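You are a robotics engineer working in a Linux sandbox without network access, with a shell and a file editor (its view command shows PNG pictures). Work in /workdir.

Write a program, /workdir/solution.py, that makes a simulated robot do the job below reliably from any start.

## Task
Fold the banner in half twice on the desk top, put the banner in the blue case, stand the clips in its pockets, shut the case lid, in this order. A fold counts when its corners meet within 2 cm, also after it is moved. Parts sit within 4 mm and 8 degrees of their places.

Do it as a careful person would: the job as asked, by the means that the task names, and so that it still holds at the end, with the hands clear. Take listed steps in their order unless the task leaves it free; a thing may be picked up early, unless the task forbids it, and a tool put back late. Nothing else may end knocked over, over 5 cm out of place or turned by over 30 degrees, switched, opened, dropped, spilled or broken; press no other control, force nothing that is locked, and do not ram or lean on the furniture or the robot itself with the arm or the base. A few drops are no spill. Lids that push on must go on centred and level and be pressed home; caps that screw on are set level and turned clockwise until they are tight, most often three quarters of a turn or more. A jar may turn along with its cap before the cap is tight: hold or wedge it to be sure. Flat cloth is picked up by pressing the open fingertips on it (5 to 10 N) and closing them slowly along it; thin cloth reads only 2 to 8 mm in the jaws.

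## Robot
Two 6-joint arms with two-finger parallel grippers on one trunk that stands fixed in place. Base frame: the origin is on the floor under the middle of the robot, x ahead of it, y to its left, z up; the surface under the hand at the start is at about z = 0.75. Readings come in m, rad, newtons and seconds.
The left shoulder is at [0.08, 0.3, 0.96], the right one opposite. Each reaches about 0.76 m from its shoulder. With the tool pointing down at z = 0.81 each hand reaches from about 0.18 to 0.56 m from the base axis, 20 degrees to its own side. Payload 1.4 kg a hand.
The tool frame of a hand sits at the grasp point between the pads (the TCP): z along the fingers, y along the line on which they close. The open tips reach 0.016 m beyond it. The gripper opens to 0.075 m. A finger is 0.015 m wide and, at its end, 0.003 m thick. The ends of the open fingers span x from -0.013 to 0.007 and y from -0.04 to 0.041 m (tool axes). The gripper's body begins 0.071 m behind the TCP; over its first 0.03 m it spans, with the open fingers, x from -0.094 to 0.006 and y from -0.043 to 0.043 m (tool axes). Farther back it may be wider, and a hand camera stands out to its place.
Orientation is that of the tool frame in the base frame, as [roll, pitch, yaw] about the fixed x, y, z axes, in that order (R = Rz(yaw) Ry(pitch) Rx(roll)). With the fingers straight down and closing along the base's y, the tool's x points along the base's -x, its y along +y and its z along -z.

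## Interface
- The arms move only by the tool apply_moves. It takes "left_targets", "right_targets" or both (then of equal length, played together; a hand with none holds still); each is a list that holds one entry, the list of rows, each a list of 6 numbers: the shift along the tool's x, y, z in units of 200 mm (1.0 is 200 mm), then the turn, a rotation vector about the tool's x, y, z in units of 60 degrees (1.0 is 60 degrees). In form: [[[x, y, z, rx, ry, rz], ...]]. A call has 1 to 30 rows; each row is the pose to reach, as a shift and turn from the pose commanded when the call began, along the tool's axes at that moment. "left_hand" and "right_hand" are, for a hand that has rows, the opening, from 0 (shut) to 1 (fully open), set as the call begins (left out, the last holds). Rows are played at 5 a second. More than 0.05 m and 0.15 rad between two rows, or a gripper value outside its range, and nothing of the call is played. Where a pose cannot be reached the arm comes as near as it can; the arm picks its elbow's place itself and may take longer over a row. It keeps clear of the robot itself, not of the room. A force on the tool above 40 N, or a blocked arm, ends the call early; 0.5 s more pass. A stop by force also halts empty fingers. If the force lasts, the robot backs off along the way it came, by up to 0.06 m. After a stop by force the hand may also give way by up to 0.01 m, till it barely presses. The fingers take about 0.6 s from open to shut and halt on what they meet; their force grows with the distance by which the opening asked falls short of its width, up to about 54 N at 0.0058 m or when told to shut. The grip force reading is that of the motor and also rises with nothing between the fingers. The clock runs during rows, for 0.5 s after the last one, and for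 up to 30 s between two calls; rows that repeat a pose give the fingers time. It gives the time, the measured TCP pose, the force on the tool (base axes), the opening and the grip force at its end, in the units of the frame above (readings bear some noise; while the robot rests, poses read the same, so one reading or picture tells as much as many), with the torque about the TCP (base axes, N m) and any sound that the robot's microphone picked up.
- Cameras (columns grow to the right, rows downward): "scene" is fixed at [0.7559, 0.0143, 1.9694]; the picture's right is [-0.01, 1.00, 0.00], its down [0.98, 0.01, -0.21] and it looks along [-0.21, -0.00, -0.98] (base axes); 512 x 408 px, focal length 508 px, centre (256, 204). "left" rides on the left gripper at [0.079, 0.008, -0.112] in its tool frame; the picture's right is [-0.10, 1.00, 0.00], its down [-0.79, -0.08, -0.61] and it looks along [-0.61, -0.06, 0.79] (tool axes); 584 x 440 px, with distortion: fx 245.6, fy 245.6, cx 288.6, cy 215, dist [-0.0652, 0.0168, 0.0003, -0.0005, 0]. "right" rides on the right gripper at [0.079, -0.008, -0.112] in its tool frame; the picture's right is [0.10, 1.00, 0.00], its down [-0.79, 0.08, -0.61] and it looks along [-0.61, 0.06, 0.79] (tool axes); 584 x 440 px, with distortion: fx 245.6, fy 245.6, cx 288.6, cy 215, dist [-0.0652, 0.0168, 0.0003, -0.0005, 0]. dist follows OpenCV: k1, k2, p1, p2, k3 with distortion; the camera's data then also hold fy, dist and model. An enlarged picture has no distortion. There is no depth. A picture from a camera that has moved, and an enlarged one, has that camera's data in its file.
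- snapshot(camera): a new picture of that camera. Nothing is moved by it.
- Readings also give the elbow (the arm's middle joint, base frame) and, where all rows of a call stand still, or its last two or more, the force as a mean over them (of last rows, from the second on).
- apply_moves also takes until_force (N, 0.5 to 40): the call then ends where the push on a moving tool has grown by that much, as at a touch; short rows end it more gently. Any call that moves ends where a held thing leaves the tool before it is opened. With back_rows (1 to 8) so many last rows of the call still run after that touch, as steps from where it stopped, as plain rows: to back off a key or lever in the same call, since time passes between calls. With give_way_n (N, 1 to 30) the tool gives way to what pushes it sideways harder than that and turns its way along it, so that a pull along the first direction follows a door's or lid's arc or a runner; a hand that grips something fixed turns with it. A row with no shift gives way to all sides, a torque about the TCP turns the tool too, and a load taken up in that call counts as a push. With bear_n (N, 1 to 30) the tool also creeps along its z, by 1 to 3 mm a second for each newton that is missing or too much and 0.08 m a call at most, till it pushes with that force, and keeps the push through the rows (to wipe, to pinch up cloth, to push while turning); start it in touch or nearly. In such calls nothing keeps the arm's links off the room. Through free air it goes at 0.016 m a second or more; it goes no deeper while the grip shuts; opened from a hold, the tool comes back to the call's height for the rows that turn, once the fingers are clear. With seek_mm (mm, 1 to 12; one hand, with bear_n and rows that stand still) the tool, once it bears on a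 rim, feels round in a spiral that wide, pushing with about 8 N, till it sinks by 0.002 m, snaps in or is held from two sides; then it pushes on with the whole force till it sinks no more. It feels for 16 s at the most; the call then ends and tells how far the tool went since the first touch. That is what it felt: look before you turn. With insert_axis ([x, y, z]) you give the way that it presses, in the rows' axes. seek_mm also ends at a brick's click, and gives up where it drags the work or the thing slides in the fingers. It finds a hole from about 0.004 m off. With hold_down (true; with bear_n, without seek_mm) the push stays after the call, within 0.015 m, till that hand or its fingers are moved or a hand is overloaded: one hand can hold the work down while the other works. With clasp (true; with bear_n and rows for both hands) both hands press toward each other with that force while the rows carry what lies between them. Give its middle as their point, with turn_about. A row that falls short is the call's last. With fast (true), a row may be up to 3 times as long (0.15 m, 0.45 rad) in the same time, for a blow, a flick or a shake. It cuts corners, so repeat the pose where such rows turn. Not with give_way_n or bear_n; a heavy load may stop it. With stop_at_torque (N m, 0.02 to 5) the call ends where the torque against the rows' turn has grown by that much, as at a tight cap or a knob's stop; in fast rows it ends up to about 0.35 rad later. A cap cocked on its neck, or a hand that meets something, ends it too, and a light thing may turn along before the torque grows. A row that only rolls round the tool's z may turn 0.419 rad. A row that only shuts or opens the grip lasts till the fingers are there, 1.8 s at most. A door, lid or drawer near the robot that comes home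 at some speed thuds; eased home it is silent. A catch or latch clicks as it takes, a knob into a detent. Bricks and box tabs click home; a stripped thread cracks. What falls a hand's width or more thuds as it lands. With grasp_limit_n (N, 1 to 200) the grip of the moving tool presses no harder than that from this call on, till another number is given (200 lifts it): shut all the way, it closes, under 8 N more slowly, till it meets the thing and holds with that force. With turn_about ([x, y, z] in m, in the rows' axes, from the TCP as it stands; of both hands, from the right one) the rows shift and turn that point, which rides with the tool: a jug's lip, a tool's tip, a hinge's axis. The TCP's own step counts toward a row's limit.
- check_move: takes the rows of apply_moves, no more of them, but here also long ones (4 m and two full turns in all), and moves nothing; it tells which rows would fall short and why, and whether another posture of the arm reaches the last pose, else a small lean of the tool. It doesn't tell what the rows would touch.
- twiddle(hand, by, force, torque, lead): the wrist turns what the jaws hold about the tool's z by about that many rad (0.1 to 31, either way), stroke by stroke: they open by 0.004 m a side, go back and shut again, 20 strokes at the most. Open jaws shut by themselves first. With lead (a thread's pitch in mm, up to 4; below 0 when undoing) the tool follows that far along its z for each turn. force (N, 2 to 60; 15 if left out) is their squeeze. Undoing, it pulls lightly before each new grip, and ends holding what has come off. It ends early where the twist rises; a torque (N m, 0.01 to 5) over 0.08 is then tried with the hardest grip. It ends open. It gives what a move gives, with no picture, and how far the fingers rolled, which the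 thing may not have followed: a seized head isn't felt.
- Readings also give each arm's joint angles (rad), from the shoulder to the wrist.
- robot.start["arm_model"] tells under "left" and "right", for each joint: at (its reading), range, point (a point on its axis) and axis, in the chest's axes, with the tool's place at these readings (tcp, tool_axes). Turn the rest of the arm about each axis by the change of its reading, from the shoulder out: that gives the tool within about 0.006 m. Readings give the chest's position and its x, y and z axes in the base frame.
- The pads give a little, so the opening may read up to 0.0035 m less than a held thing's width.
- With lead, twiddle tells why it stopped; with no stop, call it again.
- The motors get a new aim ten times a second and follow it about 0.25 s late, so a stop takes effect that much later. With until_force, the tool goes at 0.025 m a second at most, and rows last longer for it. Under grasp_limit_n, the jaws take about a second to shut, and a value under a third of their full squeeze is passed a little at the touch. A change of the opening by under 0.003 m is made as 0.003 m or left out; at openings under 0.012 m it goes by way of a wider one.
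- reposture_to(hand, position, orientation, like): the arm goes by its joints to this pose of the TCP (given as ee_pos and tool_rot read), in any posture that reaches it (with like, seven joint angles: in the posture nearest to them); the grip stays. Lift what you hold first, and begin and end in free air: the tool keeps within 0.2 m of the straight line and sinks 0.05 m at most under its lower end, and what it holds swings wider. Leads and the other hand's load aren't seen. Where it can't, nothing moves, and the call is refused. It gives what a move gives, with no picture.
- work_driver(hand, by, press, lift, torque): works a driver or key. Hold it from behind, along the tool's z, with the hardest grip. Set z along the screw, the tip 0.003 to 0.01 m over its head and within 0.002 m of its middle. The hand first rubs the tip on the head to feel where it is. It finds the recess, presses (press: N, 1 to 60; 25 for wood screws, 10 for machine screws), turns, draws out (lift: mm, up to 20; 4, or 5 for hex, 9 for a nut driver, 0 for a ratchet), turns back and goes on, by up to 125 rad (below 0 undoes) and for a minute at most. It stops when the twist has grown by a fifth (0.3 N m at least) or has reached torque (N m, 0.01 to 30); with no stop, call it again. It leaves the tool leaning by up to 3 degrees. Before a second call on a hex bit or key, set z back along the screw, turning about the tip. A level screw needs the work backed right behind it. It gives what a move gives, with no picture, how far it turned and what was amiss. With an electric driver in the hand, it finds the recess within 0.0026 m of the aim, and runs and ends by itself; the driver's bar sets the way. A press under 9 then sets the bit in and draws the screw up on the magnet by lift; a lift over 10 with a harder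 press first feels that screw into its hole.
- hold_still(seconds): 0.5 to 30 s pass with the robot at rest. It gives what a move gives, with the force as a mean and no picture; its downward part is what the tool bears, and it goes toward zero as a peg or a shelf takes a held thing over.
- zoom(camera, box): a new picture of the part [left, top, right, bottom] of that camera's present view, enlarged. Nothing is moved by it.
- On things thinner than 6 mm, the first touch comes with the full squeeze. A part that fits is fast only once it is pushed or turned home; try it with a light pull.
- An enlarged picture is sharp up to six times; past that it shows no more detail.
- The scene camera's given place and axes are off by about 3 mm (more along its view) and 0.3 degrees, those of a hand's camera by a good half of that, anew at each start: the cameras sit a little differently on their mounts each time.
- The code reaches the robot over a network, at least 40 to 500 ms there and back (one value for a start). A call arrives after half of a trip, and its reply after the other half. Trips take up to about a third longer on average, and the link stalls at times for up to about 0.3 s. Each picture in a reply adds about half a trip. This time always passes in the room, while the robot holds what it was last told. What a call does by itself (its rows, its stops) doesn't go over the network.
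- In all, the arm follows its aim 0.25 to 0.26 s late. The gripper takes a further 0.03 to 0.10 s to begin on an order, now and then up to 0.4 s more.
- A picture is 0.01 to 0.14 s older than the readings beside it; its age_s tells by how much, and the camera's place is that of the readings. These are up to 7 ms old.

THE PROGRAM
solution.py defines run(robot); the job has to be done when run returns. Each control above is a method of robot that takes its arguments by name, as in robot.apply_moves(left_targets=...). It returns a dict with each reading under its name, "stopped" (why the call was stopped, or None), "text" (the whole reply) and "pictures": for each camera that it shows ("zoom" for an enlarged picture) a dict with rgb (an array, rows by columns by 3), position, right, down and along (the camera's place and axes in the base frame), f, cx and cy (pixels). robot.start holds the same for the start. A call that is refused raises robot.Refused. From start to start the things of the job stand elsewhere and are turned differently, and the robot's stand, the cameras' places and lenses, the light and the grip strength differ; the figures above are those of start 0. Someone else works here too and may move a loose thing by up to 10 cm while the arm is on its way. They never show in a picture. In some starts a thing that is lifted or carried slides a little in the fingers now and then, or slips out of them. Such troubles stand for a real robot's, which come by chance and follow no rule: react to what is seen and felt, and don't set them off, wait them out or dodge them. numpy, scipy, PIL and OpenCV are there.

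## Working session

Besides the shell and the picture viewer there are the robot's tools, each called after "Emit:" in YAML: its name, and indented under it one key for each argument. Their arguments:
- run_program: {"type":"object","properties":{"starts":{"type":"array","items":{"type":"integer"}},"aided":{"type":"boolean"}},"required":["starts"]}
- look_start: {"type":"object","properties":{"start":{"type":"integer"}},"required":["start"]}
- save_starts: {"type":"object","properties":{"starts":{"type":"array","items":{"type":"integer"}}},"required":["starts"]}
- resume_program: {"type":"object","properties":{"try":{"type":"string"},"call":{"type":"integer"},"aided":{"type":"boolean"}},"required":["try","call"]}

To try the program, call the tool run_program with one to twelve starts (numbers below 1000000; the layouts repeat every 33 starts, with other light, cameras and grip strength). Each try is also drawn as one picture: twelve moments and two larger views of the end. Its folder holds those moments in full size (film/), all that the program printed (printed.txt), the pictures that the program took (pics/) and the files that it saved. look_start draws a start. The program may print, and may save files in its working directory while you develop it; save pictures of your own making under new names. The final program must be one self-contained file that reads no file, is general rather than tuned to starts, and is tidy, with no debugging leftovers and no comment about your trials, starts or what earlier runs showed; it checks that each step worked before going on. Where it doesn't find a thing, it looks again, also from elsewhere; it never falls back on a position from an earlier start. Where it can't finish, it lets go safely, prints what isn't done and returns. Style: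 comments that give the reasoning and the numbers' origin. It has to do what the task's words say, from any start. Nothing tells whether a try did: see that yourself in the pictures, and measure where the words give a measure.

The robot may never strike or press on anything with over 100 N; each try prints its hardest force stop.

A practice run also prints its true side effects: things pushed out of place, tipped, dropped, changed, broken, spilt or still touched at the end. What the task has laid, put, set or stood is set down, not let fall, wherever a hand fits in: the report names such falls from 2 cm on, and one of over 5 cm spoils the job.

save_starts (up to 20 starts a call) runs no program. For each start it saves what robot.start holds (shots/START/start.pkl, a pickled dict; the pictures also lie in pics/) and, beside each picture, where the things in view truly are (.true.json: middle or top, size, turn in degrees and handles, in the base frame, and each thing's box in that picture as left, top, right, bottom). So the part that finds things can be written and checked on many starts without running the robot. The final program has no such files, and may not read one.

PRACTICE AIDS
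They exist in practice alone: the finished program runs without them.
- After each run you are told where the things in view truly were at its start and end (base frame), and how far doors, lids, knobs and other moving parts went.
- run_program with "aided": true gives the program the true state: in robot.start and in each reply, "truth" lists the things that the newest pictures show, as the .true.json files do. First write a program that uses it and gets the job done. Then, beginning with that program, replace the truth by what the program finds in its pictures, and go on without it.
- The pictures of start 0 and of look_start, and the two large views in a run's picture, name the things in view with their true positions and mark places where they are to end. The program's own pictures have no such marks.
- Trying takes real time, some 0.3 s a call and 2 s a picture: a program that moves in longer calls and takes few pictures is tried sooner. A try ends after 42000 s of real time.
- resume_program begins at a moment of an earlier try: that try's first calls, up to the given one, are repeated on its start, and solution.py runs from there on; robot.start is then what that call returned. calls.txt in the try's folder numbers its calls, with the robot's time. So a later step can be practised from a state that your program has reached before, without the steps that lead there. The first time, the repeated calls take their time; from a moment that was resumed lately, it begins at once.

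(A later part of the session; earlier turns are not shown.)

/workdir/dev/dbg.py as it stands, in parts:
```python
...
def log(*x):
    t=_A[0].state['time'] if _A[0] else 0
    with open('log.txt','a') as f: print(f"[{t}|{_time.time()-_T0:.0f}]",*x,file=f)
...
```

View /workdir/v/a.png

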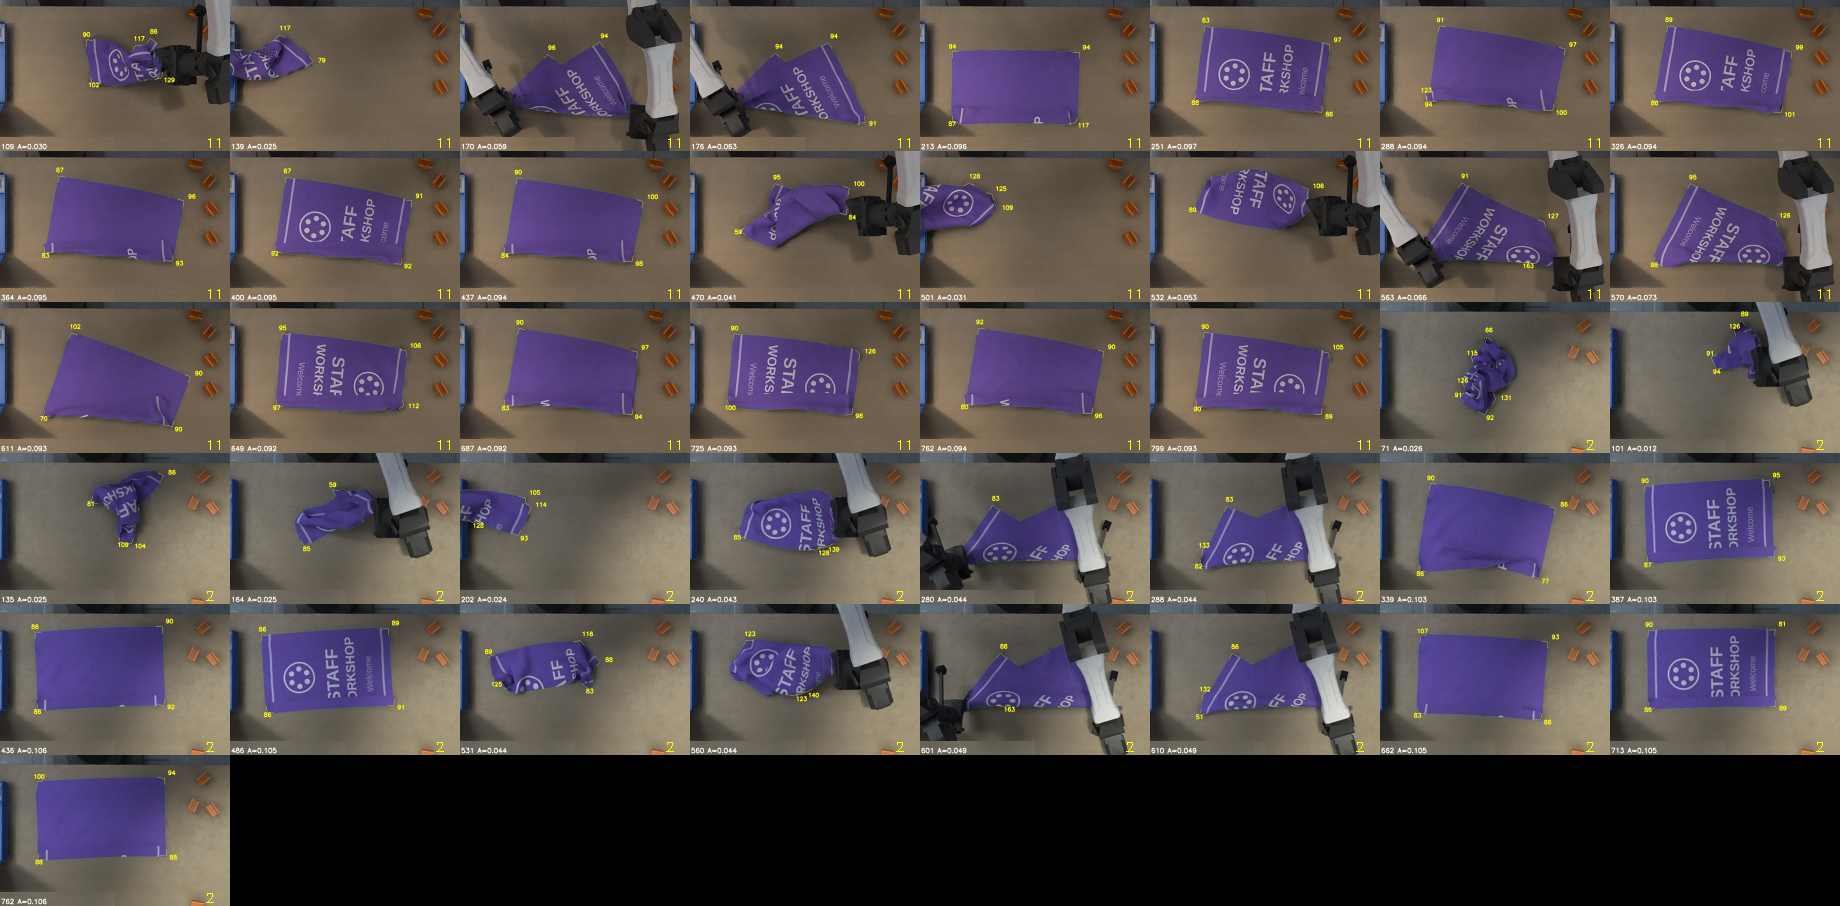

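```bash
cd /workdir && cat > dev/p.sh <<'E'
#!/bin/bash
# p.sh RUN start from to [width]
awk -F'[][|]' -v a=$3 -v b=$4 '$2>=a && $2<=b' /workdir/runs/$1_start$2/log.txt | grep -v -E "clips \[|checkpoint|\] case " | sed 's/|[0-9]*\]/]/; s/np.float64//g' | cut -c1-${5:-190}
E
chmod +x dev/p.sh; dev/p.sh 046 11 205 365; echo; dev/p.sh 046 2 436 532
```

```text
[212.9] sheet [347,146] -0.01 w 413 d [236,237,236,237,238] ext [241,415] corners [('3', 92), ('3', 91)] A 0.097
[212.9]   TRUE 0:[-1,208,1] 3:[1,-204,1] 1:[199,194,2] 2:[179,-193,14]
[212.9] ROUND turn True
[225.6] pinch l [391,352] ang 180 yaw 88 tilt 0.0 askew 90  press 3,0,-5 shut 2,2,-5 up -1,1,25 gap 0.002
[225.6] pinch r [388,-60] ang 180 yaw 91 tilt 0.0 askew 90  press 0,-1,3 shut -3,1,3 up -0,-0,22 gap 0.002
[230.1] taut 379
[230.1]    taut ['[4,22,45,39]', '[40,46,24,3]']
[230.1] lane [265,186] 0.0 cost 1.2
[236.6]    shaken [[1,2,-5],[5,2,-23],[2,-37,-26],[1,-38,-4]] [188,401,216,405]
[251.2] sheet [294,216] -0.14 w 407 d [231,236,238,239,247] ext [251,415] corners [('3', 95), ('0', 94)] A 0.097
[251.2]   TRUE 1:[-1,207,1] 2:[-2,-204,1] 0:[171,202,5] 3:[212,-203,1]
[251.2] ROUND turn False
[264.2] pinch l [365,412] ang 180 yaw 83 tilt 0.0 askew 90  press 2,-0,-4 shut 1,2,-4 up -0,1,26 gap 0.002
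[264.2] pinch r [307,8] ang 180 yaw 82 tilt 0.0 askew 90  press 1,-1,4 shut -5,-2,4 up 1,-0,21 gap 0.002
[268.5] taut 390
[268.5]    taut ['[21,6,41,43]', '[47,40,3,23]']
[268.5] lane [265,186] 0.0 cost 1.2
[273.9]    shaken [[4,5,-21],[2,1,-7],[-1,-40,-4],[5,-36,-26]] [150,409,229,409]
[288.3] sheet [301,232] -0.18 w 415 d [219,223,232,235,251] ext [257,420] corners [('3', 92), ('1', 91)] A 0.094
[288.3]   TRUE 0:[-1,208,4] 3:[-2,-205,1] 1:[139,181,2] 2:[219,-212,5]
[288.3] ROUND turn True
[301.1] pinch l [379,427] ang 180 yaw 77 tilt 0.0 askew 90  press -2,1,-4 shut -3,0,-4 up 0,-1,24 gap 0.002
[301.1] pinch r [306,21] ang 180 yaw 81 tilt 0.0 askew 90  press -2,2,4 shut 3,2,4 up -1,2,21 gap 0.002
[305.5] taut 382
[305.5]    taut ['[3,20,45,40]', '[41,46,25,3]']
[305.5] lane [265,186] 0.0 cost 1.2
[311.2]    shaken [[-1,2,-2],[3,4,-21],[4,-36,-26],[1,-38,-4]] [191,403,218,401]
[325.5] sheet [304,223] -0.2 w 410 d [214,220,233,238,252] ext [255,415] corners [('3', 95), ('1', 92)] A 0.094
[325.5]   TRUE 1:[-1,208,1] 2:[-2,-203,1] 0:[143,201,6] 3:[217,-201,1]
[325.5] ROUND turn True
[338.2] pinch l [387,418] ang 180 yaw 81 tilt 0.0 askew 90  press 1,1,-4 shut -1,1,-5 up -1,0,25 gap 0.002
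[338.2] pinch r [305,15] ang 180 yaw 80 tilt 0.0 askew 90  press 1,-3,4 shut -2,-2,4 up 1,-1,21 gap 0.002
[343.4] taut 385
[343.4]    taut ['[20,5,40,44]', '[47,39,3,24]']
[343.4] lane [265,186] 0.0 cost 1.2
[349.1]    shaken [[3,4,-22],[2,1,-7],[0,-39,-3],[4,-37,-25]] [145,403,221,409]
[363.7] sheet [301,229] -0.19 w 413 d [217,222,233,239,253] ext [260,419] corners [('3', 94), ('1', 92)] A 0.095
[363.7]   TRUE 0:[-1,210,1] 3:[-3,-206,1] 1:[134,189,3] 2:[221,-210,1]
[363.7] ROUND turn True

[436.4] sheet [260,148] 0.05 w 413 d [258,258,257,256,256] ext [261,420] corners [('1', 92), ('1', 94)] A 0.106
[436.4]   TRUE 0:[-9,214,1] 3:[-10,-201,1] 1:[213,207,2] 2:[209,-201,13]
[436.4] ROUND turn True
[446.0] STOP row 1 (left hand): the held thing left the tool
[453.6] pinch l [293,356] ang 180 yaw 92 tilt 0.0 askew 90  press -4,-3,-0 shut 5,-8,-0 up 0,-2,25 gap 0.0019
[453.6] pinch r [312,-58] ang 180 yaw 91 tilt 0.0 askew 90  press -0,-2,3 shut -9,-1,3 up -3,-2,24 gap 0.0022
[459.7] taut 384
[459.7]    taut ['[3,23,46,39]', '[42,46,23,3]']
[459.7] lane [265,152] 0.0 cost 1.0
[466.5]    shaken [[-2,3,-3],[0,2,-25],[0,-39,-25],[-1,-38,-4]] [219,411,207,413]
[486.5] sheet [267,136] 0.06 w 415 d [255,254,253,254,254] ext [257,418] corners [('2', 94), ('2', 91)] A 0.105
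[486.5]   TRUE 1:[-8,214,1] 2:[-11,-201,1] 0:[209,218,3] 3:[207,-194,7]
[486.5] plan ([('[403,350]', 93, 0), ('[429,-61]', 93, 0)], '[350,152]') 1.4
[507.4] pinch l [403,350] ang 180 yaw 93 tilt 0.0 askew 90  press -1,-1,3 shut 6,-5,3 up 1,-1,26 gap 0.0022
[507.4] pinch r [429,-61] ang 180 yaw 93 tilt 0.0 askew 90  press 0,0,3 shut -3,1,3 up -1,-2,23 gap 0.0022
[515.2]    still [[52,211,-91],[-7,218,-122],[-13,-194,-138],[9,-188,-133]] span 374
[515.2] TEXT 294 left hand out of reach, approached as far as the arm can: row 4 (row 4: the arm would meet the robot's body; short by 0.009 m and 0.035 rad)
[517.7] TEXT 295 left hand out of reach, approached as far as the arm can: row 1 (row 1: the arm would meet the robot's body; short by 0.014 m and 0.035 rad)
[531.0] FOLD1 not laid
[531.0] sheet [322,73] 0.15 w 302 d [156,144,145,145,129] ext [165,355] corners [('0', 134), ('0', 95)] A 0.044
[531.0] ROUND diagonal False
```

```bash
cd /workdir && echo == 4; dev/p.sh 046 4 376 471; echo == 22;  dev/p.sh 046 22 610 689; echo == 6; dev/p.sh 046 6 322 410;  dev/p.sh 046 6 586 803
```

```text
== 4
[378.3] sheet [415,22] 0.1 w 414 d [274,294,281,257,237] ext [298,415] corners [('5', 96), ('4', 90)] A 0.104
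[378.3]   TRUE 0:[4,201,5] 3:[4,-207,1] 1:[237,132,6] 2:[208,-214,1]
[378.3] ROUND turn True
[392.7] pinch l [436,230] ang 180 yaw -86 tilt 0.0 askew 90  press 1,-1,-7 shut -2,-3,-7 up -2,0,24 gap 0.0019
[392.7] pinch r [477,-175] ang 180 yaw 103 tilt 0.0 askew 90  press -1,-1,1 shut -3,4,1 up -2,1,23 gap 0.0019
[397.3] taut 380
[397.3]    taut ['[3,21,45,40]', '[40,44,23,2]']
[397.3] lane [349,-11] 0.0 cost 1.4
[403.9]    shaken [[2,1,-5],[6,0,-22],[3,-38,-25],[0,-40,-4]] [176,390,214,406]
[418.2] sheet [377,0] -0.09 w 412 d [233,234,236,238,247] ext [250,419] corners [('4', 93), ('4', 91)] A 0.097
[418.2]   TRUE 1:[4,202,5] 2:[5,-206,1] 0:[182,204,4] 3:[215,-200,1]
[418.2] plan ([('[544,194]', -96, 0), ('[507,-212]', 88, 0)], '[349,19]') 2.1
[433.0] STOP row 3 (left hand): the held thing left the tool
[435.1] pinch l [544,194] ang 180 yaw -96 tilt 0.0 askew 90  press -2,1,-7 shut 2,3,-8 up -4,1,16 gap 0.0
[435.1] pinch r [507,-212] ang 180 yaw 88 tilt 0.0 askew 90  press 0,1,1 shut 3,-3,1 up -3,-2,20 gap 0.0022
[451.1] pinch l [544,194] ang 180 yaw -96 tilt 0.0 askew 90  press 0,-0,-7 shut 4,-1,-8 up -2,2,18 gap 0.0024
[457.1]    still [[15,196,18],[26,186,-101],[2,-214,-102],[55,-185,-112]] span 377
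[461.4]    down [[17,189,22],[-85,193,-10],[-99,-215,-12],[-46,-195,-12]] span 375
[470.1] sheet [377,9] -0.03 w 402 d [149,131,130,134,136] ext [161,421] corners [('2', 104), ('4', 91)] A 0.054
[470.1] FOLD1 true 146 False top-bottom l,r ['[145,-10,6]', '[52,20,0]'] [[151,194,10],[6,204,4],[4,-201,1],[57,-181,1]]
[470.1] sheet [377,9] -0.03 w 403 d [149,131,131,134,136] ext [161,421] corners [('2', 104), ('4', 91)] A 0.054
[470.1] ROUND diagonal False
== 22
[613.0] sheet [370,204] -0.09 w 415 d [229,238,238,239,241] ext [246,419] corners [('3', 92), ('3', 91)] A 0.097
[613.0]   TRUE 0:[-1,209,4] 3:[-1,-204,1] 1:[170,189,7] 2:[213,-212,5]
[613.0] ROUND turn True
[626.7] pinch l [432,406] ang 180 yaw 84 tilt 0.0 askew 90  press 2,-0,-3 shut -0,-1,-3 up -0,4,25 gap 0.002
[626.7] pinch r [393,-6] ang 180 yaw 86 tilt 0.0 askew 90  press 2,-1,5 shut -6,-4,6 up -0,-5,24 gap 0.002
[631.8] taut 386
[631.8]    taut ['[3,22,45,40]', '[41,46,24,2]']
[631.8] lane [344,176] 0.0 cost 2.4
[637.6]    shaken [[0,2,-4],[5,2,-23],[2,-38,-25],[0,-38,-4]] [190,408,215,405]
[653.4] sheet [372,196] -0.08 w 414 d [229,235,235,238,239] ext [241,417] corners [('5', 92), ('2', 91)] A 0.097
[653.4]   TRUE 1:[1,204,8] 2:[0,-207,5] 0:[174,207,2] 3:[198,-199,3]
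[653.4] plan ([('[537,390]', 85, 0), ('[503,-19]', 85, 0.3)], '[344,176]') 2.2
[670.2] pinch l [537,390] ang 180 yaw 85 tilt 0.0 askew 90  press -0,-3,-3 shut -2,-3,-3 up 4,-0,18 gap 0.0013
[670.2] pinch r [503,-19] ang 180 yaw 85 tilt 0.3 askew 90  press 2,-1,6 shut -6,-7,7 up 5,-1,15 gap 0.002
[676.8]    still [[2,199,-9],[73,119,-163],[-60,-219,-116],[56,-185,-120]] span 375
[681.3]    down [[12,197,-11],[-170,115,-105],[-101,-262,-11],[-100,-175,-11]] span 378
[688.4] sheet [333,118] 0.16 w 420 d [200,194,174,183,154] ext [234,442] corners [('0', 114), ('4', 91)] A 0.072
[688.4] FOLD1 true 229 False top-bottom l,r ['[196,63,99]', '[15,87,0]'] [[182,237,1],[-14,174,-98],[2,-208,1],[17,-121,1]]
[688.4] sheet [333,118] 0.16 w 420 d [200,194,174,183,154] ext [234,442] corners [('0', 114), ('4', 91)] A 0.072
[688.4]   TRUE 1:[-14,174,-98] 2:[2,-208,1] 0:[182,237,1] 3:[17,-121,1]
[688.4] ROUND turn False
== 6
[325.6] sheet [301,176] -0.04 w 422 d [259,259,258,257,258] ext [262,422] corners [('3', 89), ('4', 89)] A 0.108
[325.6]   TRUE 0:[4,205,1] 3:[-2,-211,1] 1:[230,193,13] 2:[218,-215,2]
[325.6] ROUND turn True
[341.8] pinch l [352,384] ang 180 yaw 86 tilt 0.0 askew 90  press 2,1,-1 shut 2,4,-1 up -2,1,26 gap 0.002
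[341.8] pinch r [336,-35] ang 180 yaw 89 tilt 0.0 askew 90  press 1,-2,6 shut -3,-1,6 up -2,-3,23 gap 0.0022
[347.7] taut 391
[347.7]    taut ['[2,24,47,40]', '[41,47,24,3]']
[347.7] lane [297,162] 0.0 cost 1.4
[354.0]    shaken [[1,2,-3],[3,1,-25],[2,-40,-25],[0,-39,-4]] [220,411,219,405]
[370.1] sheet [305,173] -0.04 w 421 d [259,256,258,259,258] ext [263,419] corners [('6', 88), ('1', 92)] A 0.107
[370.1]   TRUE 1:[8,198,11] 2:[-2,-214,1] 0:[226,202,3] 3:[218,-208,2]
[370.1] plan ([('[463,373]', 88, 0), ('[445,-40]', 90, 0)], '[352,162]') 1.4
[388.1] pinch l [463,373] ang 180 yaw 88 tilt 0.0 askew 90  press 1,-1,-2 shut 0,-1,-2 up -0,3,24 gap 0.0022
[388.1] pinch r [445,-40] ang 180 yaw 90 tilt 0.0 askew 90  press -1,3,6 shut 4,2,6 up -0,1,18 gap 0.0022
[395.5]    still [[27,215,-104],[-3,193,-127],[3,-218,-107],[9,-197,-136]] span 378
[400.7]    down [[-94,214,-15],[-113,188,-5],[-104,-221,-15],[-125,-197,-15]] span 379
[409.7] sheet [356,165] -0.01 w 431 d [144,140,142,143,145] ext [145,431] corners [('23', 88), ('15', 86)] A 0.06
[409.7] FOLD1 true 33 False top-bottom l,r ['[-19,-25,10]', '[-15,21,0]'] [[27,210,1],[8,185,11],[14,-221,1],[-1,-200,1]]
[409.7] sheet [356,165] -0.01 w 432 d [144,140,143,143,145] ext [145,431] corners [('23', 87), ('15', 86)] A 0.06
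[409.7] ROUND diagonal False
[588.5] sheet [391,144] 0.11 w 413 d [259,259,234,211,209] ext [275,410] corners [('7', 90), ('0', 94)] A 0.087
[588.5]   TRUE 1:[9,194,11] 2:[-3,-212,1] 0:[230,170,16] 3:[191,-185,1]
[588.5] ROUND turn True
[604.6] pinch l [411,348] ang 180 yaw 88 tilt 0.0 askew 90  press 2,-0,-2 shut -1,2,-2 up -3,3,27 gap 0.0022
[604.6] pinch r [455,-51] ang 180 yaw 105 tilt 0.0 askew 90  press -1,-2,6 shut -3,2,6 up 1,2,19 gap 0.0022
[610.7] taut 383
[610.7]    taut ['[22,2,40,45]', '[45,40,3,22]']
[610.7] lane [297,162] 0.0 cost 1.3
[618.0]    shaken [[3,2,-23],[0,1,-3],[0,-39,-3],[1,-39,-23]] [204,397,200,406]
[634.5] sheet [318,174] -0.02 w 412 d [235,237,236,236,235] ext [239,423] corners [('4', 90), ('0', 96)] A 0.097
[634.5]   TRUE 0:[7,202,1] 3:[-2,-210,10] 1:[210,188,12] 2:[202,-220,2]
[634.5] plan ([('[470,374]', 87, 0), ('[462,-39]', 89, 0)], '[352,162]') 1.4
[653.5] pinch l [470,374] ang 180 yaw 87 tilt 0.0 askew 90  press -1,1,-2 shut -0,1,-2 up 1,-2,24 gap 0.002
[653.5] pinch r [462,-39] ang 180 yaw 89 tilt 0.0 askew 90  press -2,1,6 shut 0,1,6 up -3,1,18 gap 0.0022
[660.8]    still [[17,220,-104],[15,204,-120],[20,-203,-135],[-5,-189,-137]] span 377
[666.2]    down [[-84,219,-13],[-93,202,-3],[-126,-206,-14],[-128,-187,-5]] span 379
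[675.2] sheet [366,173] -0.06 w 426 d [150,148,146,148,144] ext [156,428] corners [('11', 93), ('3', 90)] A 0.061
[675.2] FOLD1 true 22 True top-bottom l,r ['[-8,-19,10]', '[-3,19,9]'] [[16,209,3],[8,190,13],[2,-218,1],[-1,-199,10]]
[675.2] plan 0 [384,172] [(0, -0.75), ((0.75), 0.0)] ('[406,227]', (-1.5)) 1.4
[697.5] STOP row 3 (left hand): the held thing left the tool
[700.3] pinch l [520,163] ang 180 yaw -3 tilt 0.0 askew 90  press 0,0,-2 shut -1,1,-2 up 0,-1,21 gap 0.0
[714.4] pinch l [520,163] ang 180 yaw -3 tilt 0.0 askew 90  press -1,0,-1 shut -2,1,-2 up -1,-2,19 gap 0.0019
[724.4]   keel ridge [[65,184,5],[52,168,13],[59,-194,1],[52,-177,10]] [0.0398, 0.0401]
[729.7]    hover r [-1,2,0]
[734.5]    risen 17 [0,0,0]
[744.4]    shut [1,0,1] 0.0118
[744.4]   keel miss [[48,178,2],[45,178,1],[59,-194,1],[51,-177,10]] [0.0398, 0.0118]
[749.7]    risen 21 [1,-1,-1]
[756.9]    shut [-1,-2,-2] 0.0026
[756.9]   keel right [[45,175,2],[42,176,2],[44,-180,1],[34,-158,10]] [0.0398, 0.0026]
[761.5]    hover l [-1,-2,-2]
[770.3]    risen 6 [1,-1,0]
[777.9]    shut [4,1,4] 0.0013
[777.9]   keel left [[45,175,2],[43,175,2],[44,-180,1],[34,-158,10]] [0.0013, 0.0026]
[789.2]    still [[-25,-96,-196],[-26,-63,-209],[23,-3,-199],[29,-34,-174]] span 116
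[796.5] TIME UP
```

```bash
cd /workdir; cat src/45_calibration.py
```

```text
# ---------------------------------------------------------------------------------------------
# Calibration: the hands lie several degrees from where they read, almost wholly through zero errors
# of the joints. A few looks at the case from each hand tell these, and the cameras' own errors.
# ---------------------------------------------------------------------------------------------

# Places of the TCP in the case's frame and the spots looked at: near ones first, all well above banner and clips.
VIEWPOINTS = {
    "right": [([-0.11, 0.0, 0.16], [-0.03, 0.0, 0.0]), ([-0.03, -0.12, 0.14], [-0.02, 0.0, 0.0]),
              ([-0.08, 0.27, 0.16], [-0.02, 0.0, 0.0])],
    "left": [([-0.12, 0.22, 0.17], [-0.02, 0.0, 0.0]), ([0.03, 0.3, 0.17], [0.0, 0.0, 0.0]),
             ([-0.12, 0.46, 0.2], [0.0, 0.0, 0.0])],
}


def looking_pose(hand, point, target):
    """A pose at the point whose camera has the target in the half of its picture that the fingers leave free."""
    way = target - point - UP * 0.11
    yaw = bearing(way)
    out = outward(hand, point)
    yaw = out + np.clip(wrap(yaw - out), -1.6, 1.6)
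    tilt = max(0.0, np.arctan2(norm(way[:2]) + 0.08, -way[2]) - 0.35)
    return within_reach(hand, (point, tool(yaw, min(tilt, 0.8))))


class Calibration:
    """A linear least-squares estimate of the case's place, the scene camera's error and each arm's errors."""

    def __init__(self, eyes):
        self.eyes, self.case = eyes, eyes.case
        mount = [0.0017] * 3 + [0.003] * 3
        spread = np.concatenate([[0.03, 0.03, 0.05], [0.003] * 3 + [0.005] * 3, [0.035] * 6, mount, [0.035] * 6, mount])
        self.normal, self.pull = np.diag(spread**-2.0), np.zeros(len(spread))
        self.slots = {"scene": slice(3, 9), "left": slice(9, 21), "right": slice(21, 33)}
        self.errors = np.zeros(len(spread))

    def add(self, name, effect, pivot, change, covariance):
        """Take in that a camera, as now corrected, still needed this change to fit the case."""
        rows = np.zeros((6, len(self.errors)))
        rows[:, self.slots[name]] = effect
        rows[:2, :2] = -np.eye(2)
        rows[:, 2] = -np.array([*across(pivot[:2] - self.case.place), 0, 0, 0, 1])
        weighted = rows.T @ np.linalg.inv(covariance)
        self.normal += weighted @ rows
        self.pull += weighted @ (change + rows @ self.errors)
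        self.errors = np.linalg.solve(self.normal, self.pull)
        eyes = self.eyes
        eyes.case = Case(*self.case.place + self.errors[:2], self.case.yaw + self.errors[2])
        eyes.scene_error = self.errors[self.slots["scene"]]
        for hand in HANDS:
            zero_error, eyes.mount_error[hand] = self.errors[self.slots[hand]].reshape(2, 6)
            eyes.arms.set_zero_error(hand, zero_error)

    def add_scene(self):
        eyes = self.eyes
        camera = eyes.scene(eyes.case.point(box_corners([-0.15, -0.15, 0], [0.2, 0.15, 0.1])))
        change, covariance, found = eyes.register(camera, camera.position, [0.02] * 6, (6, 3))
        log('cal scene', (change[:3]*1000).round(1), np.degrees(change[3:]).round(2), round(found, 2))
        if found > 0.4:
            self.add("scene", np.eye(6), camera.position, change, covariance)

    def add_view(self, hand, first):
        """Returns whether the case was made out."""
        eyes, arms = self.eyes, self.eyes.arms
        camera, (point, axes) = eyes.from_hand(hand), arms.pose(hand)
        # Before the first view is in, the picture may be thirty pixels off: several guesses are followed up.
        guesses = [np.zeros(6)]
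        if first:
            guesses += [np.append(np.zeros(3), 0.06 * sign * axis) for axis in camera.axes.T for sign in (1, -1)]
        for guess in guesses:
            change, covariance, found = eyes.register(camera.moved(guess, point), point, [0.015] * 3 + [0.08] * 3,
                                                      (24, 14, 8, 4, 3) if first else (10, 6, 4, 3))
            log('cal', hand, (change[:3]*1000).round(1), np.degrees(change[3:]+guess[3:]).round(2), round(found, 2))
            if found > 0.6:
                effect = jacobian(hand, arms.joints(hand))
                # Backlash, largest in the first joint, makes each posture a little different.
                play = effect @ np.diag(np.array([0.006, 0.003, 0.003, 0.003, 0.003, 0.003])**2) @ effect.T
                self.add(hand, np.hstack([effect, np.kron(np.eye(2), axes)]), point, change + guess, covariance + play)
                return True
        return False


def calibrate(eyes):
    arms = eyes.arms
    calibration = Calibration(eyes)
    calibration.add_scene()
    for hand in ("right", "left"):
        seen = 0
        for place, target in VIEWPOINTS[hand]:
            arms.go(hand, looking_pose(hand, eyes.case.point(place), eyes.case.point(target)), gap=0.0, speed=0.4, wait=1)
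            seen += calibration.add_view(hand, seen == 0)
        arms.go(hand, PARKED[hand], speed=0.4)
```

```bash
cd /workdir && cat src/10_motion.py
```

```text
import re
from contextlib import suppress
from copy import copy
from functools import lru_cache
from itertools import chain, islice, product

import numpy as np
import cv2
from scipy import ndimage
from scipy.optimize import least_squares
from scipy.spatial.transform import Rotation

# ---------------------------------------------------------------------------------------------
# Geometry of the arms
# ---------------------------------------------------------------------------------------------

HANDS = ("left", "right")
SIDE = {"left": 1.0, "right": -1.0}
OTHER = {"left": "right", "right": "left"}
DESK_Z = 0.75
TIP = 0.016  # the fingertips reach this far beyond the TCP
FULL_GAP = 0.075
ROW_TIME, LONGEST_ROW = 0.2, 0.125
UP = np.array([0.0, 0.0, 1.0])
POINTING_DOWN = np.diag([-1.0, 1.0, -1.0])

# Link sizes and joint ranges, read off robot.start["arm_model"].
ARM_ROOT = {hand: np.array([0.06, 0.3 * SIDE[hand]]) for hand in HANDS}
SHOULDER_OUT, SHOULDER_Z = 0.02, 0.96
UPPER_ARM, FOREARM, WRIST_LINK, ELBOW_ZERO = 0.264, 0.2523, 0.074, 0.240
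WRIST_TO_TCP = np.array([0.0437, 0.0, 0.1664])
JOINT_LOW = np.array([-2.58, -1.536, 0.30, -1.536, -1.536, -2.059])
JOINT_HIGH = np.array([2.58, 2.059, 3.054, 1.536, 1.536, 2.059])
# Where there is a choice the elbow is kept bent: stretched, its friction can read as a force of 40 N on the tool.
ELBOW_BENT = 0.58
MOST_TWIST = 1.92  # of the hand's yaw from the arm's own direction: the last joint's range, less a margin
# Friction stops each joint short of its command; this is four fifths of that angle, so as not to overshoot.
JOINT_DRAG = np.radians([0.25, 1.0, 0.8, 0.6, 0.35, 0.6])
# Spheres (x, y, z, radius in the tool's axes) round wrist, gripper, fingers and camera, sized from pictures.
HAND_SPHERES = np.array([[-0.044, 0, -0.166, 0.045], [-0.044, 0, -0.115, 0.052], [-0.04, 0.035, -0.07, 0.035],
                         [-0.04, -0.035, -0.07, 0.035], [-0.02, 0.035, -0.03, 0.022], [-0.02, -0.035, -0.03, 0.022],
                         [-0.003, 0.025, 0.004, 0.012], [-0.003, -0.025, 0.004, 0.012], [0.035, 0, -0.125, 0.022],
                         [0.079, 0, -0.112, 0.025]])
# The robot refuses poses that it reckons too near to itself; these margins cover how its reckoning differs from the spheres.
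ARM_ROOM, TRUNK_ROOM = 0.02, 0.015
# Reasons for a stop that a sticking joint can also set off.
FALSE_ALARMS = ("arm was blocked", "fell short")


class Trouble(Exception):
    """A step failed in a way that the program cannot mend."""


def unit(v):
    return np.asarray(v, float) / (np.linalg.norm(v) + 1e-12)


def norm(v):
    return float(np.linalg.norm(v))


def wrap(angle, period=2 * np.pi):
    return (angle + period / 2) % period - period / 2


def bearing(v):
    return float(np.arctan2(v[1], v[0]))


def heading(angle):
    return np.array([np.cos(angle), np.sin(angle)])


def across(v):
    """The plane vector v turned a quarter turn to the left."""
    return np.array([-v[1], v[0]])


def at(xy, height):
    """The point this high above the desk."""
    return np.array([xy[0], xy[1], DESK_Z + height])


def turn(rotvec):
    return cv2.Rodrigues(np.asarray(rotvec, float))[0]


def yawed(yaw):
    return turn(UP * yaw)


def turn_between(a, b):
    """Rotation vector, in base axes, that takes orientation a to b."""
    return Rotation.from_matrix(b @ a.T).as_rotvec()


def tool(yaw, tilt=0.0, toward=None):
    """Fingers down, closing across the direction yaw, then swung out by tilt toward a bearing."""
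    toward = yaw if toward is None else toward
    axis = np.array([np.sin(toward), -np.cos(toward), 0.0])
    return turn(axis * tilt) @ turn(UP * yaw) @ POINTING_DOWN


def outward(hand, point):
    """The bearing of a point as seen from the arm's first joint."""
    return bearing(np.asarray(point)[:2] - ARM_ROOT[hand])


def joints_for(hand, position, axes):
    """Inverse kinematics: the six joint angles, and by how far (m) the pose is beyond the stretched arm."""
    wrist = position - axes @ WRIST_TO_TCP
    swing = outward(hand, wrist)
    local = turn(-UP * swing) @ axes
    sideways = np.arcsin(np.clip(local[1, 2], -1, 1))
    pitch = np.arctan2(local[0, 2], local[2, 2]) % (2 * np.pi)
    roll = bearing(((turn([0, pitch, 0]) @ turn([-sideways, 0, 0])).T @ local)[:, 0])
    out = norm(wrist[:2] - ARM_ROOT[hand]) - SHOULDER_OUT - WRIST_LINK * np.sin(pitch)
    up = wrist[2] - SHOULDER_Z - WRIST_LINK * np.cos(pitch)
    span = np.hypot(out, up)
    bend = np.arccos(np.clip((span**2 - UPPER_ARM**2 - FOREARM**2) / (2 * UPPER_ARM * FOREARM), -1, 1))
    shoulder = np.arctan2(out, up) - np.arctan2(FOREARM * np.sin(bend), UPPER_ARM + FOREARM * np.cos(bend))
    elbow = bend + ELBOW_ZERO
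    joints = np.array([swing, shoulder, elbow, wrap(pitch - shoulder - elbow), sideways, roll])
    return joints, max(0.0, span - UPPER_ARM - FOREARM)


def pose_for(hand, joints):
    """Forward kinematics."""
    swing, shoulder, elbow, wrist, sideways, roll = joints
    slopes = np.array([shoulder, shoulder + elbow - ELBOW_ZERO, shoulder + elbow + wrist])
    links = np.array([UPPER_ARM, FOREARM, WRIST_LINK])
    centre = np.append(ARM_ROOT[hand] + heading(swing) * (SHOULDER_OUT + links @ np.sin(slopes)),
                       SHOULDER_Z + links @ np.cos(slopes))
    axes = turn(UP * swing) @ turn([0, slopes[2], 0]) @ turn([-sideways, 0, 0]) @ turn(UP * roll)
    return centre + axes @ WRIST_TO_TCP, axes


def jacobian(hand, joints):
    """Shift and turn of the tool (rows) for each joint (columns)."""
    position, axes = pose_for(hand, joints)
    nudged = [pose_for(hand, joints + 1e-5 * step) for step in np.eye(6)]
    return np.array([np.append(p - position, turn_between(axes, r)) for p, r in nudged]).T / 1e-5


def joint_room(hand, position, axes, elbow=ELBOW_BENT):
    """How far (rad) the joint nearest to a limit stays from it at this pose; below 0 if out of reach."""
    joints, beyond = joints_for(hand, position, axes)
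    return float(min(*(joints - JOINT_LOW), *(JOINT_HIGH - joints), joints[2] - elbow)) - 10 * beyond


def blend(a, b, share):
    return a[0] + (b[0] - a[0]) * share, turn(turn_between(a[1], b[1]) * share) @ a[1]


def stride(a, b):
    """The distance between two poses; as in a row's limits, 3 rad count as a metre."""
    return max(norm(b[0] - a[0]), norm(turn_between(a[1], b[1])) / 3)


def within_reach(hand, pose, elbow=0.0):
    """The pose, with the fingers swung outward as far as it takes to keep the joints off their limits."""
    point, axes = pose
    pivot = np.append(-across(heading(outward(hand, point))), 0)
    best, most = pose, -np.inf
    for tilt in np.arange(0, 1.2, 0.03):
        leaning = turn(pivot * tilt) @ axes
        room = joint_room(hand, point, leaning, elbow)
        if room > 0.05:
            return point, leaning
        if room > most + 0.01:
            best, most = (point, leaning), room
    return best


def swung(hand, a, b, share):
    """A pose between a and b on an arc round the arm's root, on which no joint turns the long way round."""
    polar = [np.array([outward(hand, p), norm(p[:2] - ARM_ROOT[hand]), p[2]]) for p, _ in (a, b)]
    swing, radius, z = polar[0] + share * (polar[1] - polar[0])
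    joints = [joints_for(hand, *pose)[0] for pose in (a, b)]
    axes = pose_for(hand, joints[0] + share * (joints[1] - joints[0]))[1]
    return np.append(ARM_ROOT[hand] + radius * heading(swing), z), axes


def arm_spheres(hand, pose):
    """Middles and radii of spheres that hold the arm from the middle of the upper arm on."""
    point, axes = pose
    swing, shoulder, elbow, wrist = joints_for(hand, point, axes)[0][:4]

    def along(slope):
        return np.append(np.sin(slope) * heading(swing), np.cos(slope))

    joint = np.append(ARM_ROOT[hand] + SHOULDER_OUT * heading(swing), SHOULDER_Z) + UPPER_ARM * along(shoulder)
    forearm = joint + np.outer(np.linspace(0, FOREARM, 5), along(shoulder + elbow - ELBOW_ZERO))
    motor = point - axes @ WRIST_TO_TCP + 0.055 * along(shoulder + elbow + wrist - np.pi / 2)
    middles = np.vstack([forearm, motor, point + HAND_SPHERES[:, :3] @ axes.T, joint - 0.1 * along(shoulder)])
    return middles, np.concatenate([[0.071] + [0.05] * 4, [0.042], HAND_SPHERES[:, 3], [0.045]])


def between_spheres(some, others):
    return float((np.linalg.norm(some[0][:, None] - others[0], axis=-1) - some[1][:, None] - others[1]).min())


def between_arms(poses):
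    """How far the two arms stay from each other."""
    return between_spheres(*(arm_spheres(hand, poses[hand]) for hand in HANDS))


def off_trunk(hand, pose):
    """How far the hand stays from the beam that carries the arms, whose size is that which check_move keeps off."""
    middles, radii = arm_spheres(hand, pose)
    return float((np.linalg.norm(np.maximum(np.abs(middles) - [0.166, 0.44, 0.871], 0), axis=1) - radii).min())


def off_desk(hand, pose):
    """How far the gripper's body and the camera stay above the desk."""
    middles, radii = arm_spheres(hand, pose)
    return float((middles[:, 2] - radii)[radii >= 0.025].min() - DESK_Z)


def yaw_of(axes):
    """The yaw that tool() was given, for a tool that leans by less than a quarter turn."""
    lean = np.cross(axes[:, 2], -UP)
    return bearing(turn(unit(lean) * np.arccos(np.clip(-axes[2, 2], -1, 1))) @ -axes[:, 0])


def upright(hand, point, yaw=None, room=0.15):
    """The pose at a point with the fingers as near to vertical as the reach allows."""
    point, out = np.array(point, float), outward(hand, point)
    yaw = out if yaw is None else out + np.clip(wrap(yaw - out), -1.8, 1.8)
    poses = [(point, tool(yaw, tilt, out)) for tilt in np.arange(0, 1.6, 0.04)]
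    rooms = [min(joint_room(hand, *pose), room) for pose in poses]
    return poses[int(np.argmax(rooms))]


def fingertips(pose):
    return pose[0] + TIP * pose[1][:, 2]


def fingertips_at(hand, point, axes):
    """The pose with the fingertips at a point, its axes turned and swung outward no more than the joints require."""
    out = outward(hand, point)
    twist = wrap(yaw_of(axes) - out)
    axes = yawed(np.clip(twist, -MOST_TWIST, MOST_TWIST) - twist) @ axes
    best, most = None, -np.inf
    for tilt in np.arange(0, 1.6, 0.04):
        leaning = turn(np.append(-across(heading(out)), 0) * tilt) @ axes
        pose = point - TIP * leaning[:, 2], leaning
        room = joint_room(hand, *pose)
        if room > 0.11:
            return pose
        if room > most + 0.01:
            best, most = pose, room
    return best


def both_at(places, axes):
    """Poses for both hands' fingertips at these places, leaning apart as far as the arms need room."""
    pivot = np.append(across(unit((places["left"] - places["right"])[:2])), 0)
    best, most = None, -np.inf
    for lean in np.arange(0, 0.71, 0.1):
        poses = {hand: fingertips_at(hand, places[hand], turn(pivot * lean * SIDE[hand]) @ axes[hand]) for hand in HANDS}
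        room = between_arms(poses)
        if room > ARM_ROOM:
            return poses
        if room > most:
            best, most = poses, room
    return best


class Arms:
    """Moves the hands to true poses in the base frame, making up for the joints' zero errors and friction."""

    def __init__(self, robot):
        self.robot = robot
        self.state = robot.start
        self.zero_error = {hand: np.zeros(6) for hand in HANDS}
        self.sent, self.aim, self.lead = {}, {}, {}
        self.clicks, self.adrift = 0, set()
        for hand in HANDS:
            self.take_reading_as_aim(hand)

    def reading(self, hand):
        axes = Rotation.from_euler("xyz", self.state[hand + "_tool_rot"]).as_matrix()
        return np.array(self.state[hand + "_ee_pos"]), axes

    def joints(self, hand):
        return joints_for(hand, *self.reading(hand))[0] + self.zero_error[hand]

    def pose(self, hand):
        return pose_for(hand, self.joints(hand))

    def gap(self, hand):
        return self.state[hand + "_finger_gap"]

    def set_zero_error(self, hand, zero_error):
        self.aim[hand] = pose_for(hand, joints_for(hand, *self.aim[hand])[0] + zero_error - self.zero_error[hand])
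        self.zero_error[hand] = zero_error

    def take_reading_as_aim(self, hand):
        self.sent[hand], self.aim[hand], self.lead[hand] = self.reading(hand), self.pose(hand), np.zeros(6)

    def regain(self, hand):
        """Rows count from the commanded pose, which is only roughly known after a stop: this sets it anew, in free air."""
        if hand in self.adrift:
            point, axes = self.sent[hand]
            with suppress(self.robot.Refused):
                self.state = self.robot.reposture_to(hand=hand, position=point.tolist(), like=list(self.state[hand + "_joint angles"]),
                                                     orientation=Rotation.from_matrix(axes).as_euler("xyz").tolist())
                self.adrift.remove(hand)

    def _commands(self, hand, poses):
        """The poses to ask for: each joint's command leads by its drag in the direction in which it moves."""
        commands, before = [], joints_for(hand, *self.aim[hand])[0]
        for pose in poses:
            joints, lead = joints_for(hand, *pose)[0], self.lead[hand]
            self.lead[hand] = np.clip(lead + 3 * (joints - before), np.minimum(lead, -JOINT_DRAG), np.maximum(lead, JOINT_DRAG))
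            commands.append(pose_for(hand, np.clip(joints + self.lead[hand] - self.zero_error[hand], JOINT_LOW, JOINT_HIGH)))
            before = joints
        return commands

    def _play(self, rows, gaps=None, **options):
        """One call of apply_moves. Returns why it ended early, if it did."""
        commands = {hand: self._commands(hand, poses) for hand, poses in rows.items()}
        for hand, poses in commands.items():
            origin, axes = self.sent[hand]
            options[hand + "_targets"] = [[
                (axes.T @ (p - origin) / 0.2).tolist() + (axes.T @ turn_between(axes, r) / (np.pi / 3)).tolist()
                for p, r in poses]]
            if max(map(stride, [self.sent[hand]] + poses, poses)) > 0.049:
                options["fast"] = True
        for hand, gap in (gaps or {}).items():
            options[hand + "_hand"] = float(np.clip(gap / FULL_GAP, 0, 1))
        self.state = self.robot.apply_moves(**options)
        self.clicks += "click" in self.state["text"]
        stopped = self.state["stopped"]
        short = re.search(r"out of reach.*?row (\d+)", self.state["text"])
        if short and not stopped:
            stopped = f"fell short in row {short[1]}"
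        for hand in HANDS if stopped else ():
            # A stop also makes an idle hand's present place its command.
            self.take_reading_as_aim(hand)
            self.adrift.add(hand)
        for hand in () if stopped else rows:
            self.sent[hand], self.aim[hand] = commands[hand][-1], rows[hand][-1]
        return stopped

    def follow(self, paths, speed=0.2, gaps=None, wait=0, **options):
        """Move the hands in step through their waypoints; speed is in m/s, or a list with one for each leg."""
        legs = len(next(iter(paths.values())))
        rows = {hand: [] for hand in paths}
        for leg, pace in enumerate(np.broadcast_to(speed, legs)):
            ends = {hand: (path[leg - 1] if leg else self.aim[hand], path[leg]) for hand, path in paths.items()}
            count = max(1, int(np.ceil(max(stride(*pair) for pair in ends.values()) / (ROW_TIME * pace))))
            shares = np.arange(1, count + 1) / count
            if leg == legs - 1 and pace > 0.15:
                shares = np.insert(shares, -1, 1 - 0.25 / count)  # a gentle stop, as the wrist trails
            for hand, pair in ends.items():
                rows[hand] += [within_reach(hand, blend(*pair, share)) for share in shares]
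        return self.play(rows, gaps, wait, **options)

    def play(self, rows, gaps=None, wait=0, despite=FALSE_ALARMS, **options):
        """Any number of rows; a hand that has fewer waits for the other. A stop for a reason in despite is passed over once."""
        count = max(map(len, rows.values())) + wait
        steps = {hand: [self.aim[hand]] for hand in rows}
        for index in range(count):
            ends = {hand: (steps[hand][-1], poses[min(index, len(poses) - 1)]) for hand, poses in rows.items()}
            parts = 1 + int(max(stride(*pair) for pair in ends.values()) / LONGEST_ROW)
            for hand, pair in ends.items():
                steps[hand] += [blend(*pair, part / parts) for part in range(1, parts + 1)]
        for first in range(1, len(next(iter(steps.values()))), 30):
            stopped = self._play({hand: poses[first:first + 30] for hand, poses in steps.items()}, gaps, **options)
            row = re.search(r"in row (\d+)", stopped or "")
            if row and any(reason in stopped for reason in despite):
                rest = {hand: poses[min(first + int(row[1]), len(poses)) - 1:] for hand, poses in steps.items()}
                return self.play(rest, gaps, despite=(), **options)
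            if stopped:
                return stopped
        return None

    def go(self, hand, *waypoints, gap=None, **options):
        return self.follow({hand: list(waypoints)}, gaps=None if gap is None else {hand: gap}, **options)

    def grip(self, gaps, **options):
        return self.play({hand: [self.aim[hand]] for hand in gaps}, gaps, **options)

    def settle(self, hands, tolerance=0.001, tries=4):
        """Nudge the joints' commands till the hands, which must be free of contact, rest at their aims."""
        for _ in range(tries):
            off = [hand for hand in hands if stride(self.pose(hand), self.aim[hand]) > tolerance]
            if not off:
                return
            for hand in off:
                miss = joints_for(hand, *self.aim[hand])[0] - self.joints(hand)
                way = np.sign(miss)
                # A joint sticks till its command is a whole drag ahead; what it already has of that counts.
                lead = way * np.maximum(way * (self.lead[hand] + miss), 0.8 * JOINT_DRAG)
                self.lead[hand] = np.where(np.abs(miss) > 0.001, lead, self.lead[hand])
            self.play({hand: [self.aim[hand]] for hand in off})
```

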